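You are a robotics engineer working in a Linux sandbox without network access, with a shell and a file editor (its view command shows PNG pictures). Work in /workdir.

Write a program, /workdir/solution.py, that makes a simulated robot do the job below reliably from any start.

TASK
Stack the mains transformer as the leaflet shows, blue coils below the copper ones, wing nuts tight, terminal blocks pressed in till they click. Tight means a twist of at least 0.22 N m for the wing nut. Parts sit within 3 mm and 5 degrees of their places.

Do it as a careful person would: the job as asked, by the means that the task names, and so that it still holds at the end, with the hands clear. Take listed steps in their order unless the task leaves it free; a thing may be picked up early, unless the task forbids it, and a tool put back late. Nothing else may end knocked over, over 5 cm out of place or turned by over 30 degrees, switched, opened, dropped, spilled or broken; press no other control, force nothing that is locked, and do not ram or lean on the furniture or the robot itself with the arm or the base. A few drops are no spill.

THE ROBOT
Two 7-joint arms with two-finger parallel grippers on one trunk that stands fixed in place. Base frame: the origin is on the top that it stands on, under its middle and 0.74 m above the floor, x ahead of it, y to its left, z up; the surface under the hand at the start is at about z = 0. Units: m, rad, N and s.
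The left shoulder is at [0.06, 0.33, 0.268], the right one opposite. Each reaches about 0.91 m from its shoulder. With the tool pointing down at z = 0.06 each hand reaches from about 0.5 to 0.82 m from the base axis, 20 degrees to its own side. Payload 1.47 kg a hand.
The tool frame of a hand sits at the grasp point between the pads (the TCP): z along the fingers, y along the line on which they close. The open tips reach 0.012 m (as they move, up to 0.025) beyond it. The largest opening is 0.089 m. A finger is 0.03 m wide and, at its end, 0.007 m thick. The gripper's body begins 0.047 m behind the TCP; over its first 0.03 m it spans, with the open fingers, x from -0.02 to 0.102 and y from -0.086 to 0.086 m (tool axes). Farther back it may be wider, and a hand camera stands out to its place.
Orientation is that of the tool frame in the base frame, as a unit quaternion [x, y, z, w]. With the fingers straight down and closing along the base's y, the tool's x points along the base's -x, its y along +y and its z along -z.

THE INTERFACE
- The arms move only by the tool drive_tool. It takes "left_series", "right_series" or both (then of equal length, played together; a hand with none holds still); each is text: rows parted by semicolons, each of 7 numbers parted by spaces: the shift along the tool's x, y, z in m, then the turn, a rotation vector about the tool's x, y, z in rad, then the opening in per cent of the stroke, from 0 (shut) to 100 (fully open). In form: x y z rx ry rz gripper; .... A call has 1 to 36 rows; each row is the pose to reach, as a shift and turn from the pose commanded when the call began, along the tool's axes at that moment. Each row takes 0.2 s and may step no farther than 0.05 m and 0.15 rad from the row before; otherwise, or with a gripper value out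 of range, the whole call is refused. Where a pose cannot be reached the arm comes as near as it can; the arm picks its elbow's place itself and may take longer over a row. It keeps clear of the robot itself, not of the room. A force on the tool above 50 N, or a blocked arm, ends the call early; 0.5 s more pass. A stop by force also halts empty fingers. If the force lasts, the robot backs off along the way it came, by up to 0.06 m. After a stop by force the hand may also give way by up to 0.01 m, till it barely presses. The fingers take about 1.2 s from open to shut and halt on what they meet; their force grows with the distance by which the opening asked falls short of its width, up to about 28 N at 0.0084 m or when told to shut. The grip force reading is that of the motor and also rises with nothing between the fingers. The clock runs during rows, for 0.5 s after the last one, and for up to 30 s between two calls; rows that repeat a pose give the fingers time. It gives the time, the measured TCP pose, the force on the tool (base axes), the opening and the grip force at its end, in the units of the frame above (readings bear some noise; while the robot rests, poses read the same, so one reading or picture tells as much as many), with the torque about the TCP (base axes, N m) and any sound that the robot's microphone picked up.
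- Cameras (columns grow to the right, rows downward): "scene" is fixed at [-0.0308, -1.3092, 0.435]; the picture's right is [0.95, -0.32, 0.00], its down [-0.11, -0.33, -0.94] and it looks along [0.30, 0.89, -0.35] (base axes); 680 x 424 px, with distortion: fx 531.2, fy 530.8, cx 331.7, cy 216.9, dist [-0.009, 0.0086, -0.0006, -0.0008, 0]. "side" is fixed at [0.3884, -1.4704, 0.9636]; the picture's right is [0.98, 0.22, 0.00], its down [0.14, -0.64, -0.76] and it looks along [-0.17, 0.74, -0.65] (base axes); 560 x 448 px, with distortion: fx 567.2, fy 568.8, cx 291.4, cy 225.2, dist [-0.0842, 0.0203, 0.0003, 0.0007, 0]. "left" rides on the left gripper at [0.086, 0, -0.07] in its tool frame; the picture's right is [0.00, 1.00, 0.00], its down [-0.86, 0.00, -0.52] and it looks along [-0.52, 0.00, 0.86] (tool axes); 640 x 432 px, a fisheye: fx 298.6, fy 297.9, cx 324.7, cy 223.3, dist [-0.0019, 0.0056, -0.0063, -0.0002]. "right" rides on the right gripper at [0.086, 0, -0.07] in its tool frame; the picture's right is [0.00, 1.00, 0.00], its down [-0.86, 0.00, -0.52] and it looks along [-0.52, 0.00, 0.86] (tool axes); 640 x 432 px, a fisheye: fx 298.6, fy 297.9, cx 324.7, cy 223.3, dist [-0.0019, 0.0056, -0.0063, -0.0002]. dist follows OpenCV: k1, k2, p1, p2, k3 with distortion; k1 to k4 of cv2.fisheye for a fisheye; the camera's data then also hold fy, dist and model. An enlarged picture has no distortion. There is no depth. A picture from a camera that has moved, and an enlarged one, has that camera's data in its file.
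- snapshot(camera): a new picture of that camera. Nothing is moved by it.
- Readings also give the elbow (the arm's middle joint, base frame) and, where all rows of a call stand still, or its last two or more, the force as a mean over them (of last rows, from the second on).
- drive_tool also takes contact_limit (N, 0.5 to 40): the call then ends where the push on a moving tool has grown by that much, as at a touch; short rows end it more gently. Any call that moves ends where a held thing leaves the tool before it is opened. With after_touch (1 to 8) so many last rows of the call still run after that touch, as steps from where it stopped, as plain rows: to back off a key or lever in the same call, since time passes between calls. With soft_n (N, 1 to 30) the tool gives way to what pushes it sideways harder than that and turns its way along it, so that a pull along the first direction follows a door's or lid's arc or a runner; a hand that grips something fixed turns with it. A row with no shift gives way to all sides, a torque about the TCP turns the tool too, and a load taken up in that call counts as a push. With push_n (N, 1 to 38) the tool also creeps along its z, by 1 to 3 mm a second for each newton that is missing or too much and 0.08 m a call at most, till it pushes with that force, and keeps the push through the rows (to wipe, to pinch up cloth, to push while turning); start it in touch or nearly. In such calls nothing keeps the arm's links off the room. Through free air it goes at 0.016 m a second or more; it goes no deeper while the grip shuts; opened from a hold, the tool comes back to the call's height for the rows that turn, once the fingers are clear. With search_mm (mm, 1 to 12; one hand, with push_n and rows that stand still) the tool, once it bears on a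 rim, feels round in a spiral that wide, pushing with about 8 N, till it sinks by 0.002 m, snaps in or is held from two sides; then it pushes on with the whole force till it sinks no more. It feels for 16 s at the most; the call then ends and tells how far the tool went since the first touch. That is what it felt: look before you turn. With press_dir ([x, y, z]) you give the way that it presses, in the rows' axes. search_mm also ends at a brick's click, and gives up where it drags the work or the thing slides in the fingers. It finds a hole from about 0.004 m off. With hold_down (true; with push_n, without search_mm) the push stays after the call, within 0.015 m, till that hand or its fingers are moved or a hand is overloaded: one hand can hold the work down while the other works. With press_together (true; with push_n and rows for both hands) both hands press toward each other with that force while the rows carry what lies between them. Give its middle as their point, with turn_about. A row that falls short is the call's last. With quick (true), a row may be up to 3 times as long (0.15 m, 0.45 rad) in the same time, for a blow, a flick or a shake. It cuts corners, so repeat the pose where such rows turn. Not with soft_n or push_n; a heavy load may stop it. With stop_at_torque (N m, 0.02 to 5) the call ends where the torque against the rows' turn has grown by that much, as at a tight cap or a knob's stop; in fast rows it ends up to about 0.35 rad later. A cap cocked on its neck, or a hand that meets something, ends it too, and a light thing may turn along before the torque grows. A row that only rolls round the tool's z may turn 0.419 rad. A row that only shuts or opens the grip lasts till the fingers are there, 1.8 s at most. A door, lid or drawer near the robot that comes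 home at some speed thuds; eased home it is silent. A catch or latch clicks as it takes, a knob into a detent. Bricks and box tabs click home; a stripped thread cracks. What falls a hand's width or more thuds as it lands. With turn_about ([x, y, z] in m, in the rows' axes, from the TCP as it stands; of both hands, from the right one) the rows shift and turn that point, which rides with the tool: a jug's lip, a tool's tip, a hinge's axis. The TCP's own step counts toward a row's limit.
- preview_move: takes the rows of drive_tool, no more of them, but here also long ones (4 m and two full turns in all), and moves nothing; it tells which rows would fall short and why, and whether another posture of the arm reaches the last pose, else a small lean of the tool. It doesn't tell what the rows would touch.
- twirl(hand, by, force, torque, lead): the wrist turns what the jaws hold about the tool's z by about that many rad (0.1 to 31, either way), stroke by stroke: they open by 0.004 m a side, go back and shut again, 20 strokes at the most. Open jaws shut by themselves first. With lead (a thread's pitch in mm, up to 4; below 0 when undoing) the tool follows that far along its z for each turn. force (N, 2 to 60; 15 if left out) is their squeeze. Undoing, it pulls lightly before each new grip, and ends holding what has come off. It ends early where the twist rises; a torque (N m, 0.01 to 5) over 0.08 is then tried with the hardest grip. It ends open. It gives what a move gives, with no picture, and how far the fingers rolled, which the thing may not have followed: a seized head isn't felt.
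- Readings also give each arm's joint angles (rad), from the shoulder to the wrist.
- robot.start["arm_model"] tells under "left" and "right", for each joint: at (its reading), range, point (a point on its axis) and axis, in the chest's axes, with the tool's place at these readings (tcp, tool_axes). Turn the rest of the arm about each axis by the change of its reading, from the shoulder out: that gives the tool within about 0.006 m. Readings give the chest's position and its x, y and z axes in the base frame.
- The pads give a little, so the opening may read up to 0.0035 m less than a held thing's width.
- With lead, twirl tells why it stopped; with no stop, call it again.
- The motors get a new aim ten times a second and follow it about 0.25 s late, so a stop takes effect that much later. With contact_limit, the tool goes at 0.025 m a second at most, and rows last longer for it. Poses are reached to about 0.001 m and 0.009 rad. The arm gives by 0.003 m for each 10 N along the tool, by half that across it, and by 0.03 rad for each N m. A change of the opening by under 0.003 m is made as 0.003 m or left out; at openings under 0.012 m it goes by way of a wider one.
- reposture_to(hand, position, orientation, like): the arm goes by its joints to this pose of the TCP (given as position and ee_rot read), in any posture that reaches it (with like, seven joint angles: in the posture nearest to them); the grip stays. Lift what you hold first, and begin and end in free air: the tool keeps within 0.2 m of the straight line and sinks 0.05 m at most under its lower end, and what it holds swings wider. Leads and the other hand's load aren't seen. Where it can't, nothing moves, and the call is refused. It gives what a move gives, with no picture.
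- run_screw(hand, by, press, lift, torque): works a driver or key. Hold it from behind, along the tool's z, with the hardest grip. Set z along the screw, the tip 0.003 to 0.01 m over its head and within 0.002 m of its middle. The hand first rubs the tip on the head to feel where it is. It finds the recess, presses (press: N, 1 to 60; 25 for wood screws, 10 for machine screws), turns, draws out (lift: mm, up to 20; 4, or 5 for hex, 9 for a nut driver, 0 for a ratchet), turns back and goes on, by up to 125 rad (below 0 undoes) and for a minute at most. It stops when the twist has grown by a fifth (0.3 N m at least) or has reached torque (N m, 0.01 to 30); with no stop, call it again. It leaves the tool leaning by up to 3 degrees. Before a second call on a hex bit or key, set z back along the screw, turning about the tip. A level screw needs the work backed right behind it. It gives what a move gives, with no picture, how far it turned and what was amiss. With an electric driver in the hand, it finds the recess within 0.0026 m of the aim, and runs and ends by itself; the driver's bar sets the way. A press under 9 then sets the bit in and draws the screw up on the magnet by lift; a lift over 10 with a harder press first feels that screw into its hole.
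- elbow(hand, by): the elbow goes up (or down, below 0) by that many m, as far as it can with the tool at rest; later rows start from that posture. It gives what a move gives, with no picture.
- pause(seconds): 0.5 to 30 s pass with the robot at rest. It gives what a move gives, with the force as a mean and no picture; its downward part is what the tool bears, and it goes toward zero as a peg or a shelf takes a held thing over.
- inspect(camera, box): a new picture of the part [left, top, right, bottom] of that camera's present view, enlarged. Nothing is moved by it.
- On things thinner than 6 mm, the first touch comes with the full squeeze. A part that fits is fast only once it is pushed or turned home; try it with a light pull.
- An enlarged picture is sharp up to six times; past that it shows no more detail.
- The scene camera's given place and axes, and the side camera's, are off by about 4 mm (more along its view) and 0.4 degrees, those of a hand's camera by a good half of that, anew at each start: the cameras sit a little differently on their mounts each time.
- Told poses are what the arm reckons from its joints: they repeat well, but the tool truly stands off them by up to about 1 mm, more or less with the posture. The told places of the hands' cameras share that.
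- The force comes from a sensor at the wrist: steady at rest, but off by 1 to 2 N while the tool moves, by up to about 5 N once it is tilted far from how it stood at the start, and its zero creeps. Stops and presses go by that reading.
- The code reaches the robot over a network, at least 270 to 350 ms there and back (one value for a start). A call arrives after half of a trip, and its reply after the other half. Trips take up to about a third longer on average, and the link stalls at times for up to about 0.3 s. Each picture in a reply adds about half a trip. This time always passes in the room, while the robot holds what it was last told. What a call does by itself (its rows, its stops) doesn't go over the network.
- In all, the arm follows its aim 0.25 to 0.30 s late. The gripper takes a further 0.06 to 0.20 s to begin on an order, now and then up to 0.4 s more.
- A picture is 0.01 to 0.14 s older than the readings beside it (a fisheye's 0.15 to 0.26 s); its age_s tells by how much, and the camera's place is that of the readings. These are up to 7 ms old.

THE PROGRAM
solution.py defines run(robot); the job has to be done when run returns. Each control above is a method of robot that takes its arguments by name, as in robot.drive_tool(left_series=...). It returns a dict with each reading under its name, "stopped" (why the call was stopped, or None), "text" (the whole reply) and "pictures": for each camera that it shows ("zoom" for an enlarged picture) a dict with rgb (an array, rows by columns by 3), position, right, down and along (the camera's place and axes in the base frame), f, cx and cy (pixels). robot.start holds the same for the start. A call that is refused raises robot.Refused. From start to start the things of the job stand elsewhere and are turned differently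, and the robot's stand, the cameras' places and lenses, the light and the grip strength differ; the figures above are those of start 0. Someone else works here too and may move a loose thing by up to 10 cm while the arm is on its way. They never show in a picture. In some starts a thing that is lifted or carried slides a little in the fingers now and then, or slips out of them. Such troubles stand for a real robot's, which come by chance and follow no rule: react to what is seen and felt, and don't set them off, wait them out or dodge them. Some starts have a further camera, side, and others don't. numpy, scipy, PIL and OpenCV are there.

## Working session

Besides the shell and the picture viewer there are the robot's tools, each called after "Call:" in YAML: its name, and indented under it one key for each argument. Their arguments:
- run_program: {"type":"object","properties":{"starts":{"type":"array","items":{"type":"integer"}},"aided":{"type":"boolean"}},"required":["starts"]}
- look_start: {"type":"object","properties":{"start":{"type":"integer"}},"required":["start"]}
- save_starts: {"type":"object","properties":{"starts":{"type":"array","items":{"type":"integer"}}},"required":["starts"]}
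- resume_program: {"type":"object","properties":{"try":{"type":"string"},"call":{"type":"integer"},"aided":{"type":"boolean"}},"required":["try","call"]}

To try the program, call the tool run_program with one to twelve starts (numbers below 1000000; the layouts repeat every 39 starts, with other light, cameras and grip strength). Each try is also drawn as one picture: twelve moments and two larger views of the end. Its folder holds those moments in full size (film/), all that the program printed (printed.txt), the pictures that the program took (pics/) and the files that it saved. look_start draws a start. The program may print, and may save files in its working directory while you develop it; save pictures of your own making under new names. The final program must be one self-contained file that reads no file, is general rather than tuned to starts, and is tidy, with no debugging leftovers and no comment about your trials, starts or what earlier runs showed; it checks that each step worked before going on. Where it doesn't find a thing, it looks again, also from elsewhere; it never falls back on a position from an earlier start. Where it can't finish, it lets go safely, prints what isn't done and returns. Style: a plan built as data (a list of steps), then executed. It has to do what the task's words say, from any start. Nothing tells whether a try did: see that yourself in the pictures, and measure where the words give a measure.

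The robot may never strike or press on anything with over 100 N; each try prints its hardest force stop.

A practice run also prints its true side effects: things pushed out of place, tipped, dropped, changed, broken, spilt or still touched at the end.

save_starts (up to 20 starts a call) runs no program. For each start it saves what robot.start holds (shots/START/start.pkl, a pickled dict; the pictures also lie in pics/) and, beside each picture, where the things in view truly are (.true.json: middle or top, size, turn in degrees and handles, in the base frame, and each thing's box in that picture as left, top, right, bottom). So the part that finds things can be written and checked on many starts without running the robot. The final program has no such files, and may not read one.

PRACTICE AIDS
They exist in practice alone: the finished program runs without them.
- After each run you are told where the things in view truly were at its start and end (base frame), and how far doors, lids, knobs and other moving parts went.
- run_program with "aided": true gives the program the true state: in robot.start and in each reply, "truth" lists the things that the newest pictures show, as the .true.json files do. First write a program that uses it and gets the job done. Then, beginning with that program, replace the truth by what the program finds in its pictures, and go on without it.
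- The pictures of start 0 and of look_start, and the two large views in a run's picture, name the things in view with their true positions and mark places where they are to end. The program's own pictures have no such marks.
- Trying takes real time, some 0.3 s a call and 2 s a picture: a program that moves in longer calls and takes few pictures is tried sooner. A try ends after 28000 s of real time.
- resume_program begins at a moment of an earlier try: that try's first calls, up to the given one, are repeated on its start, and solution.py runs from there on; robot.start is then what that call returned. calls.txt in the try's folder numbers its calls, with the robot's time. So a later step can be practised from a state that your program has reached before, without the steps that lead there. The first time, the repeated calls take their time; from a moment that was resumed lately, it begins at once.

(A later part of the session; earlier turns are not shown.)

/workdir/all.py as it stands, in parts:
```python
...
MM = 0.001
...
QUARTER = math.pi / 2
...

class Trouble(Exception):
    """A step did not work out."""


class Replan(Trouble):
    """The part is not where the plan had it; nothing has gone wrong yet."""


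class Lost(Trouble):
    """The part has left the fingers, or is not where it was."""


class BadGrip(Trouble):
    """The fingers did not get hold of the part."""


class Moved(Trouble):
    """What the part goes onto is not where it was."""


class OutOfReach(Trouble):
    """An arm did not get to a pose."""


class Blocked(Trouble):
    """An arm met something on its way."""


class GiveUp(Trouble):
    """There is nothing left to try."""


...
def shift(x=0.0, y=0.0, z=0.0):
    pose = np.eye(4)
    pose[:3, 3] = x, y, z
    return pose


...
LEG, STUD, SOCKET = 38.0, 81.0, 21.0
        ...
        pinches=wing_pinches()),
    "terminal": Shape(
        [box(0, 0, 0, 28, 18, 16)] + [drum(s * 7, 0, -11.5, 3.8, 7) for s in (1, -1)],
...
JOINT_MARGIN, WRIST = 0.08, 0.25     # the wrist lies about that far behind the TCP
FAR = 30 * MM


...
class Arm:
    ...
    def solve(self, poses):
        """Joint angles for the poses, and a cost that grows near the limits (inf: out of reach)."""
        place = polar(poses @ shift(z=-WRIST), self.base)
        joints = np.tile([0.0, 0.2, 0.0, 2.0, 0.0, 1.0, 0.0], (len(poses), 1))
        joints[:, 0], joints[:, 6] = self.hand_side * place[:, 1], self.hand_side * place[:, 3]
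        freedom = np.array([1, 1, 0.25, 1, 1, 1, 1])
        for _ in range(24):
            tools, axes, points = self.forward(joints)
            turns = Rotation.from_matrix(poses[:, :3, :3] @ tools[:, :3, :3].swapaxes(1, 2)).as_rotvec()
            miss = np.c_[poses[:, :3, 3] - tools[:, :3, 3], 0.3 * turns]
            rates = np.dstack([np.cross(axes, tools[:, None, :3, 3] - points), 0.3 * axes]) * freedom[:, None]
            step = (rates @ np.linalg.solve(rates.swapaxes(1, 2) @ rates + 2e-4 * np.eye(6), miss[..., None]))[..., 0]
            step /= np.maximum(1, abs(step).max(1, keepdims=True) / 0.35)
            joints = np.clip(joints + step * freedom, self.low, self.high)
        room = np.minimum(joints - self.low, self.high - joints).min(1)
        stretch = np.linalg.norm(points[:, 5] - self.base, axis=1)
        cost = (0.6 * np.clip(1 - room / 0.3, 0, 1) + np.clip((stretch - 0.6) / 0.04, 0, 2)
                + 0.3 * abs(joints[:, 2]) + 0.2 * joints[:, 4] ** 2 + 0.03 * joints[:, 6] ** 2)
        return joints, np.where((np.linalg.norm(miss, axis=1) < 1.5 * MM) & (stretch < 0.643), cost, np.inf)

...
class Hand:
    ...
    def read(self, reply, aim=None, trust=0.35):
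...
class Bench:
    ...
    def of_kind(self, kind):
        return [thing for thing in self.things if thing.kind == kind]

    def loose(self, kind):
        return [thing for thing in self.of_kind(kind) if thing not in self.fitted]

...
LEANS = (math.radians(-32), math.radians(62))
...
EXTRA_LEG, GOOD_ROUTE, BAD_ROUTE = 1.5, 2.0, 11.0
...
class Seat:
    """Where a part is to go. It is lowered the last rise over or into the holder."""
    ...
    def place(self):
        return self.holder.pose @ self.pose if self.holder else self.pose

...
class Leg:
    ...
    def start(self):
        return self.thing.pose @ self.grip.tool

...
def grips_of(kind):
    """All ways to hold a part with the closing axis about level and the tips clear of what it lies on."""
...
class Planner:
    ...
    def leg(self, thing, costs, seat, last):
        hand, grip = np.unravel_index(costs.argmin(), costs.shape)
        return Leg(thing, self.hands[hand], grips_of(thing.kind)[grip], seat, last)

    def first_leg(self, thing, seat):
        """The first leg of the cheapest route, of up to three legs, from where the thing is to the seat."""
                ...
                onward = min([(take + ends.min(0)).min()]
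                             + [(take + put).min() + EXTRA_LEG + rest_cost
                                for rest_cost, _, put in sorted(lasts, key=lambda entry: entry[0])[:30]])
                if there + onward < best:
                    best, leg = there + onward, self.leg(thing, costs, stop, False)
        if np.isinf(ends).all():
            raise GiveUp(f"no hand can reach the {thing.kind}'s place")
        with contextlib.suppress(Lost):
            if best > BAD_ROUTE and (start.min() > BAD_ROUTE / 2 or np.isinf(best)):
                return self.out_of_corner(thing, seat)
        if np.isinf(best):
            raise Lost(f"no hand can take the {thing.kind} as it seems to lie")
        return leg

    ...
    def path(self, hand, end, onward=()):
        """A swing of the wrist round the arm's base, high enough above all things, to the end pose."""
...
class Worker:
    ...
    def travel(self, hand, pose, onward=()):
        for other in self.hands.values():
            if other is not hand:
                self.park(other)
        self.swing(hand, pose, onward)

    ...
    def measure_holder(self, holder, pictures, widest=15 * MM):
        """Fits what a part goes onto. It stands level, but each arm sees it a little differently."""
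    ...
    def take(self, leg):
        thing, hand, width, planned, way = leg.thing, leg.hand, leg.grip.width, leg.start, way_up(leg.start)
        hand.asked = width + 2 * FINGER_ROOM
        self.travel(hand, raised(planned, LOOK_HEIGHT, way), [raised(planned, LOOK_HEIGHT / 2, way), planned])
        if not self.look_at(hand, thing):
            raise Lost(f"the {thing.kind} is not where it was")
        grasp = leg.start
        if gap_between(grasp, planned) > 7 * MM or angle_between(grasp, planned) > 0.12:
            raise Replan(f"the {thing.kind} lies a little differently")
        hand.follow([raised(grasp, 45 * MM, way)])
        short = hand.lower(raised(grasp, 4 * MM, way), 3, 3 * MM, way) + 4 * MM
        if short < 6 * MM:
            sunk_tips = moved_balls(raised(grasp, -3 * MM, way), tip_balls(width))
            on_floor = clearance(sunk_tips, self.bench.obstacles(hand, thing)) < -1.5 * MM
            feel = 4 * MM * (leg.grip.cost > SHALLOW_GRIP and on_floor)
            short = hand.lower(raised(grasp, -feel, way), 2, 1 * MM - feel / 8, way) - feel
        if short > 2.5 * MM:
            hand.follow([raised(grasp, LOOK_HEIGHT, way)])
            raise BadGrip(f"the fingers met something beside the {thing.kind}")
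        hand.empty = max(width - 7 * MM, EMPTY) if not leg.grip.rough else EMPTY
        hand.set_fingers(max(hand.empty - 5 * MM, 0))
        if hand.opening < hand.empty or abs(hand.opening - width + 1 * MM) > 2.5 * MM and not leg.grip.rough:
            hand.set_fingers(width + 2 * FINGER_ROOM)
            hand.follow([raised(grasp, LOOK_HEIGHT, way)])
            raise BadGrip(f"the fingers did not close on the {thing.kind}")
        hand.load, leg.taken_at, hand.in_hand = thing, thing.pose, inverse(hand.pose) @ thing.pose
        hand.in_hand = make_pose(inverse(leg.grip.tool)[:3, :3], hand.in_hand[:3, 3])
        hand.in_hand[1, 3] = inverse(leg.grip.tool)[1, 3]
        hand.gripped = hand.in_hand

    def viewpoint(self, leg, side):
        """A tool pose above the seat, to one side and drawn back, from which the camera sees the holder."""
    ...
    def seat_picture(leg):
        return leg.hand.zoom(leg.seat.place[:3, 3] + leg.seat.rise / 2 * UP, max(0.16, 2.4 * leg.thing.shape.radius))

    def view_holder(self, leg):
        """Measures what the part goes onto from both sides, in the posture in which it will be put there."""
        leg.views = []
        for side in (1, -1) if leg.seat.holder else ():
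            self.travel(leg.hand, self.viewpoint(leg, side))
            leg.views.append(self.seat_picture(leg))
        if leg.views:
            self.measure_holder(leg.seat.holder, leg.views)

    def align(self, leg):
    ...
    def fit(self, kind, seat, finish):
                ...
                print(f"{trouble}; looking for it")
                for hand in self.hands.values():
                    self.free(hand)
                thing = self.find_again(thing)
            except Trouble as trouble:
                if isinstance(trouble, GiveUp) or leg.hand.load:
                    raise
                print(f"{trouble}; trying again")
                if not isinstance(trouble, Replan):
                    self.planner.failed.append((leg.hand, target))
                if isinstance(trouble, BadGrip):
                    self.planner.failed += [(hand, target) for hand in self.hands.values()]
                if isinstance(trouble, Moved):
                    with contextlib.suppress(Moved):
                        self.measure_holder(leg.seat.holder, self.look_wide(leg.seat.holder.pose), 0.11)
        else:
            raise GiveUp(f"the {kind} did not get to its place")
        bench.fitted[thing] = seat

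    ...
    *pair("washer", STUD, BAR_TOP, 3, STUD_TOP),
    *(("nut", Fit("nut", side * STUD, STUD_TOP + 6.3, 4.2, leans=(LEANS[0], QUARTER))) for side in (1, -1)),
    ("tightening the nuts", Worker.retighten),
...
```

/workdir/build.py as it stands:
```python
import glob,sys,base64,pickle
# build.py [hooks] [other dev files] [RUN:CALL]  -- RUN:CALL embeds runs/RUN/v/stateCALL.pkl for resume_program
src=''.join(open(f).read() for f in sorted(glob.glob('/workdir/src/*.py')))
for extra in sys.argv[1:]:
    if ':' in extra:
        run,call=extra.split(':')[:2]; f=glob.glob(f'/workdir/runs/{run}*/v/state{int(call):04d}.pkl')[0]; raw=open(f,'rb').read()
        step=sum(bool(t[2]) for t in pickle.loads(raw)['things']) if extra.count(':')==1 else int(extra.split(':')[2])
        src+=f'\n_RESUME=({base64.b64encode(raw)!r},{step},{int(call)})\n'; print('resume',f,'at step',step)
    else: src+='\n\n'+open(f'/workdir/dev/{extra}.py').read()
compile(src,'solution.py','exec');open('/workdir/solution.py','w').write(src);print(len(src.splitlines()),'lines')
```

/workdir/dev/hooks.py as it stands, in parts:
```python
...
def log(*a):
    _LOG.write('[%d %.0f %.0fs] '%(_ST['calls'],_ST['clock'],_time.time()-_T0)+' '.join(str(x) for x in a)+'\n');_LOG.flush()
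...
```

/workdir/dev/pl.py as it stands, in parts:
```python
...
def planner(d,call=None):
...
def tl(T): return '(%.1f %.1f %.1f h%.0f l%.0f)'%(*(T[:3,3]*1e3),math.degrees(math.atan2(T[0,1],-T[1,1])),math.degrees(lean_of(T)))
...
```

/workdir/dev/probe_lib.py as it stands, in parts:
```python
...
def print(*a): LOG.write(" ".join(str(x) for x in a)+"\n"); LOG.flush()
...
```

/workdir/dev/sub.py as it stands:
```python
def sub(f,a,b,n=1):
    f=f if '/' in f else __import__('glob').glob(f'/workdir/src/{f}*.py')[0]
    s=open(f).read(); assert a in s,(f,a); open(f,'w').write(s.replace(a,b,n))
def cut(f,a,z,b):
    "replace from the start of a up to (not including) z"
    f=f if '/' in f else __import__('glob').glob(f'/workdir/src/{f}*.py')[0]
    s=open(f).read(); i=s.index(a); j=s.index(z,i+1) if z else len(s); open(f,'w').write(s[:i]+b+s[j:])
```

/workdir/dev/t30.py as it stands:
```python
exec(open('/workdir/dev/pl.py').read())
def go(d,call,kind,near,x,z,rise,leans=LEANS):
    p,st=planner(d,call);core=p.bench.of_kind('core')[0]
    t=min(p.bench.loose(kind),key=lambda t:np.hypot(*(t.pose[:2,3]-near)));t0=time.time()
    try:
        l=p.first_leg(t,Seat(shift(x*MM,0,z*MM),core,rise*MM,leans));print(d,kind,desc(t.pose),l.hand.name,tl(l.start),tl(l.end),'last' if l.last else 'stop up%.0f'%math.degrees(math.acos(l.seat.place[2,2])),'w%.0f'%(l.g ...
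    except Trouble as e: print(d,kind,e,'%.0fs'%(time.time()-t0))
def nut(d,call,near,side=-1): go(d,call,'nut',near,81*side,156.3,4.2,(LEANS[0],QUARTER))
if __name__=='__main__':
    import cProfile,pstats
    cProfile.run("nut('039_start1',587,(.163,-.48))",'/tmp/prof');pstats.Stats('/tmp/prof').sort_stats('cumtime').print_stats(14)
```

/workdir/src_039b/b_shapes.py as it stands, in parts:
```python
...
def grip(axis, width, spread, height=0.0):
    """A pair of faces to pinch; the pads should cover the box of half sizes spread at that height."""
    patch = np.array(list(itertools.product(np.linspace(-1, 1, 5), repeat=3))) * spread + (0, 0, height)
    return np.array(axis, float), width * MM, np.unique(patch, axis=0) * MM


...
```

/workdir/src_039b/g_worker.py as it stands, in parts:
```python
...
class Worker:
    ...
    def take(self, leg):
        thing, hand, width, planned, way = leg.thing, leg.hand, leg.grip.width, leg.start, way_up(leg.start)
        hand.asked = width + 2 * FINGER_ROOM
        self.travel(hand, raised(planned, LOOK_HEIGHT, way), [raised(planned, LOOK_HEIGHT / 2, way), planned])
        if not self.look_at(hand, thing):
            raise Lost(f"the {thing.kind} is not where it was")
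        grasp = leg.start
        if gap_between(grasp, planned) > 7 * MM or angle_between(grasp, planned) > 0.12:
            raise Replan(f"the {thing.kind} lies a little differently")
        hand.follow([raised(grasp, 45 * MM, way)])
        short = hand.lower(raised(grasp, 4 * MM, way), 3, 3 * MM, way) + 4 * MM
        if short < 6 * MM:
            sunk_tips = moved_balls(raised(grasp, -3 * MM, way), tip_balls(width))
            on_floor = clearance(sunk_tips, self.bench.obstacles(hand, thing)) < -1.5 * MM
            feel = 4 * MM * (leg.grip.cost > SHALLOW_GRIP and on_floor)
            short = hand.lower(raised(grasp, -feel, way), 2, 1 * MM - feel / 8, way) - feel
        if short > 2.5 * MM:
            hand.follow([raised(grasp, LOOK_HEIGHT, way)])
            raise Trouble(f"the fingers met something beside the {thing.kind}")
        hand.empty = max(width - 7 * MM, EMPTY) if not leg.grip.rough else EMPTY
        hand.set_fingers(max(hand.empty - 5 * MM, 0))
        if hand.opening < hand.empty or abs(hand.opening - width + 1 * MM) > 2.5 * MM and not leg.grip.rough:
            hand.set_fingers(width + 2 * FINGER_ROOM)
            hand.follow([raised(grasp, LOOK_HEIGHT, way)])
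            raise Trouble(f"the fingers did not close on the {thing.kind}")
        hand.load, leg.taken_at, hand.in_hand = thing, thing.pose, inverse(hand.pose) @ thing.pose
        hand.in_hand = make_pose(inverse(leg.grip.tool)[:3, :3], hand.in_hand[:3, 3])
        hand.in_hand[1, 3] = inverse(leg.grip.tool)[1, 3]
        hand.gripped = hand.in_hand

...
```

```bash
cd /workdir && cat > dev/stats.py <<'E'
# stats.py KIND RUNGLOB: outcome of each leg, by lean
import sys,glob,re,collections
kind=sys.argv[1];R=collections.defaultdict(collections.Counter)
for f in sorted(sum((glob.glob(f'/workdir/runs/{g}_*/log.txt') for g in sys.argv[2:]),[])):
    legs=re.split(r'\n(?=\[[^\]]*\] LEG )',open(f).read())[1:]
    for L in legs:
        m=re.match(r'\S+ \S+ \S+ LEG (.*?) \(.* t([\d.]+)\) \w+ w(\d+) .* l(-?\d+)\) -> .* l(-?\d+)\) (\w+)',L)
        if m[1]!=kind: continue
        L=re.split(r' > (?:tighten|screw)',L)[0]
        t=re.findall(r'TROUBLE in (\w+) : the (.*)',L)
        out='ok' if not t else t[0][0]+':'+t[0][1].replace(kind,'').strip()[:16]
        if not t and m[6]=='last' and ' > put' in L: out='way_out'
        elif not t and m[6]=='last' and len(re.findall(r'measure#\d+ (?:core|bar) ',L))>4+(kind=='terminal'): out='retry'
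        R[(m[6],'t%.0f'%float(m[2]),'w'+m[3],int(m[4]),int(m[5]))][out]+=1
for k in sorted(R): print(*k,dict(R[k]))
E
python3 dev/stats.py nut 037 038 039 041 | grep last
```

```text
last t0 w38 0 0 {'put:slipped from the': 2, 'deliver:slipped from the': 2}
last t0 w39 -30 -30 {'ok': 1}
last t0 w39 -30 60 {'way_out': 2, 'swing:slipped from the': 1, 'ok': 4}
last t0 w39 -15 75 {'swing:right arm finds ': 2, 'way_out': 12, 'measure_load:is not seen in t': 1, 'take:lies a little di': 3, 'swing:slipped from the': 1, 'take:is not where it ': 1, 'ok': 2}
last t0 w39 0 0 {'ok': 3}
last t0 w39 0 90 {'swing:right arm finds ': 1, 'measure_holder:core is not seen': 1, 'way_out': 2, 'take:lies a little di': 2, 'ok': 1}
last t0 w39 60 -30 {'take:is not where it ': 1}
last t18 w38 -15 75 {'swing:slipped from the': 1, 'take:fingers met some': 1, 'take:fingers did not ': 1, 'take:lies a little di': 1, 'take:is not where it ': 2}
last t18 w38 0 90 {'way_out': 12, 'put:stops short of i': 1, 'take:fingers did not ': 4, 'deliver:slipped from the': 1, 'swing:slipped from the': 1}
last t18 w39 0 90 {'ok': 5, 'way_out': 1, 'take:fingers did not ': 3, 'deliver:slipped from the': 1, 'swing:slipped from the': 1, 'take:fingers met some': 11}
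```

```bash
cd /workdir && python3 dev/stats.py nut 041; for k in washer terminal sleeve; do echo $k; python3 dev/stats.py $k 038 039 041 | sed 's/ t0//' ; done; grep -h -B1 -A6 "LEG terminal" runs/041_start1/log.txt | grep -v '\. ' | cut -c1-150 | head -30
```

```text
last t0 w39 -30 -30 {'ok': 1}
last t0 w39 -30 60 {'ok': 4}
last t0 w39 -15 75 {'take:lies a little di': 1, 'take:is not where it ': 1, 'ok': 2}
last t0 w39 0 0 {'ok': 3}
last t0 w39 0 90 {'take:lies a little di': 1, 'ok': 1}
last t18 w39 0 90 {'ok': 5, 'way_out': 1, 'take:fingers did not ': 3, 'deliver:slipped from the': 1, 'swing:slipped from the': 1, 'take:fingers met some': 11}
stop t0 w14 -30 -30 {'ok': 1}
stop t0 w26 -30 -30 {'deliver:slipped from the': 1}
stop t0 w39 -30 -30 {'ok': 2}
stop t0 w39 -15 -15 {'take:lies a little di': 1}
stop t0 w39 0 0 {'ok': 2}
stop t0 w39 30 -31 {'ok': 1}
stop t0 w39 45 -16 {'ok': 1}
stop t18 w20 -30 -30 {'ok': 1}
stop t18 w24 -15 -15 {'take:fingers did not ': 1}
stop t18 w39 0 0 {'ok': 1}
stop t18 w39 0 62 {'ok': 1}
washer
last w24 -15 -15 {'ok': 24, 'retry': 1}
last w24 0 0 {'ok': 29}
terminal
last w18 0 0 {'ok': 24}
last w28 0 0 {'ok': 8}
stop w18 -30 -30 {'ok': 1}
stop w24 -30 -30 {'take:lies a little di': 1}
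stop w24 15 15 {'ok': 1}
stop w28 -30 -30 {'take:lies a little di': 3, 'ok': 3}
stop w28 -30 60 {'swing:right arm met so': 1, 'take:lies a little di': 1}
stop w28 -15 -15 {'take:lies a little di': 2, 'ok': 4}
stop w28 0 0 {'take:lies a little di': 22, 'ok': 20, 'put:is not seen wher': 1, 'swing:slipped from the': 1}
stop w28 60 -30 {'ok': 32, 'take:fingers met some': 1, 'swing:right arm met so': 3, 'take:lies a little di': 8, 'swing:slipped from the': 1}
sleeve
last w15 0 0 {'ok': 53, 'deliver:is not seen wher': 2}
last t1 w15 -1 0 {'ok': 1}
[741 1556 1334s] LEG terminal (395.1 -280.5 9.0 y142.4 t0.0) right w28 (396.0 -279.3 25.8 h-128 l0) -> (480.0 -394.7 25.8 h90 l-0) stop 3.4s
--
[747 1578 1341s] TROUBLE in take : the terminal lies a little differently
[747 1578 1343s] LEG terminal (394.0 -280.3 9.0 y-37.4 t0.0) right w28 (394.9 -279.2 25.8 h-127 l-0) -> (480.0 -394.7 25.8 h90 l-0) stop 1.9s
--
[764 1614 1362s] LEG terminal (480.2 -393.2 9.0 y-180.0 t0.0) right w28 (480.2 -412.3 27.2 h90 l60) -> (362.3 -429.1 37.1 h-2 l-30) stop 2.6s
[770 1625 1367s]   measure#142 board True s1.12 (311.9 -429.8 -0.2 y-95.6 t0.2) moved [ 2.79 -2.86 -0.25] 3.3deg
--
[789 1667 1388s] LEG terminal (345.9 -433.4 17.9 y85.1 t0.2) right w18 (345.8 -433.4 37.2 h-95 l0) -> (361.6 -181.7 162.4 h20 l-0) last 0.2s
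--
[812 1713 1422s] LEG terminal (269.3 -604.4 9.0 y-13.9 t0.0) right w28 (268.9 -605.9 25.8 h-104 l0) -> (500.0 -414.7 25.8 h-90 l-0) stop 1.9s
--
[815 1720 1425s] TROUBLE in take : the terminal lies a little differently
[815 1720 1427s] LEG terminal (267.4 -604.7 9.0 y166.4 t0.0) right w28 (267.1 -606.2 25.8 h-104 l-0) -> (500.0 -414.7 25.8 h-90 l-0) stop 1.9s
[817 1724 1429s]   measure#180 terminal True s1.06 (267.3 -604.9 9.0 y166.4 t0.0) moved [-0.16 -0.13 -0.01] 0.0deg
[817 1724 1429s]   measure#184 terminal True s0.61 (267.2 -604.9 9.0 y-13.6 t0.0) moved [-0.17 -0.17 -0.01] 0.0deg
--
[832 1752 1442s] LEG terminal (500.0 -413.5 9.0 y-179.8 t0.0) right w28 (500.1 -432.5 27.2 h90 l60) -> (364.8 -434.9 37.0 h-6 l-30) stop 1.4s
[838 1762 1447s]   measure#197 board True s1.12 (311.2 -429.9 -0.1 y-95.5 t0.2) moved [-0.72 -0.11 -0.14] 0.2deg
--
[857 1804 1465s] LEG terminal (346.2 -432.3 17.9 y85.0 t0.1) right w18 (346.2 -432.3 37.2 h-95 l0) -> (402.2 -166.8 162.9 h19 l0) last 0.2s
[863 1812 1469s]   measure#216 bar True s1.09 (382.4 -173.7 131.1 y-160.6 t0.1) moved [-0.05  0.11  0.09] 0.1deg
```

```bash
cd /workdir && grep -H "met something on its way" runs/03[89]_*/log.txt runs/041*/log.txt | cut -c1-140; grep -H "hardest\|force stop" runs/041*/printed.txt | head -3
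```

```text
runs/038_start0/log.txt:[809 1819 1723s] TROUBLE in swing : the right arm met something on its way
runs/038_start17/log.txt:[954 2178 1876s] TROUBLE in swing : the right arm met something on its way
runs/038_start2/log.txt:[817 1876 1735s] TROUBLE in swing : the right arm met something on its way
runs/038_start2/log.txt:[826 1906 1761s] TROUBLE in swing : the right arm met something on its way
```

```bash
cd /workdir && python3 - <<'E'
import sys; sys.path.insert(0,'dev')
from sub import *
cut('a','class Trouble(Exception):','class GiveUp','''class Trouble(Exception):
    """A step did not work out. The weight tells how much that speaks against trying the same again."""
    weight = 1


class Replan(Trouble):
    """The part is not where the plan had it; nothing has gone wrong yet."""
    weight = 0


class Lost(Trouble):
    """The part has left the fingers, or is not where it was."""


class Moved(Trouble):
    """What the part goes onto is not where it was."""
    weight = 0


class OutOfReach(Trouble):
    """An arm did not get to a pose."""
    weight = 2


class Blocked(Trouble):
    """An arm or its fingers met something on the way."""
    weight = 2


''')
sub('g','raise BadGrip(f"the fingers met something','raise Blocked(f"the fingers met something')
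sub('g','raise BadGrip(f"the fingers did not close','raise Trouble(f"the fingers did not close')
sub('g','''                if not isinstance(trouble, Replan):
                    self.planner.failed.append((leg.hand, target))
                if isinstance(trouble, BadGrip):
                    self.planner.failed += [(hand, target) for hand in self.hands.values()]
''','''                hands = [leg.hand] if isinstance(trouble, OutOfReach) else self.hands.values()
                self.planner.failed += [(hand, target) for hand in hands] * trouble.weight
''')
sub('g','''        for side in (1, -1) if leg.seat.holder else ():
            self.travel(leg.hand, self.viewpoint(leg, side))
            leg.views.append(self.seat_picture(leg))
        if leg.views:
            self.measure_holder(leg.seat.holder, leg.views)
''','''        if leg.seat.holder:
            for side in (1, -1):
                with contextlib.suppress(OutOfReach):
                    self.travel(leg.hand, self.viewpoint(leg, side))
                    leg.views.append(self.seat_picture(leg))
            if not leg.views:
                raise OutOfReach(f"the {leg.hand.name} arm finds no way to the {leg.seat.holder.kind}")
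            self.measure_holder(leg.seat.holder, leg.views)
''')
sub('d','(stretch < 0.643)','(stretch < STRETCHED)')
sub('d','FAR = 30 * MM\n','STRETCHED = 0.638                    # from the shoulder to the wrist\nFAR = 30 * MM\n')
sub('f','''            if best > BAD_ROUTE and (start.min() > BAD_ROUTE / 2 or np.isinf(best)):
''','''            taking = start[self.hands.index(leg.hand), grips_of(thing.kind).index(leg.grip)]
            if np.isinf(best) or best > BAD_ROUTE and taking > BAD_ROUTE / 2:
''')
sub('h','leans=(LEANS[0], QUARTER))','leans=(LEANS[0], math.radians(76)))')
sub('dev/t30.py','(LEANS[0],QUARTER)','(LEANS[0],math.radians(76))')
E
python3 build.py; cat > /tmp/a.py <<'E'
exec(open('/workdir/dev/t30.py').read().split("if __name__")[0])
p,st=planner('041_start49',816);t=p.bench.loose('nut')[0];core=p.bench.of_kind('core')[0]
seat=Seat(shift(-81*MM,0,156.3*MM),core,4.2*MM,(LEANS[0],math.radians(76)))
for k in range(6):
    t0=time.time();l=p.first_leg(t,seat);print(l.hand.name,tl(l.start),tl(l.end),'last' if l.last else 'stop up%.0f'%math.degrees(math.acos(l.seat.place[2,2])),'w%.0f'%(l.grip.width*1e3),'rough'*l.grip.rough,'%.1f'%l.grip.cost,'%.0fs'%(time.time()-t0),flush=True)
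    p.failed+=[(h,l.start) for h in p.hands]*2
E
python3 /tmp/a.py
```

```text
2396 lines
right (435.9 -506.4 27.5 h93 l-0) (294.5 -571.0 26.5 h-161 l62) stop up29 w39  2.8 3s
right (435.9 -506.4 27.5 h-87 l0) (501.1 -399.6 27.5 h123 l0) stop up90 w39  2.8 6s
right (427.9 -512.6 35.1 h-30 l0) (493.9 -392.2 35.1 h-60 l0) stop up90 w18 rough 2.0 6s
right (428.1 -513.5 35.1 h165 l-0) (504.3 -389.6 35.1 h15 l-0) stop up90 w18 rough 1.9 7s
right (423.1 -511.9 38.2 h-15 l15) (490.1 -389.2 38.2 h-45 l15) stop up90 w18 rough 2.3 7s
right (428.5 -513.6 30.3 h-15 l-30) (494.0 -393.3 30.4 h-45 l-30) stop up90 w18 rough 1.6 9s
```

```bash
cd /workdir && python3 build.py hooks
```

```text
2517 lines
```

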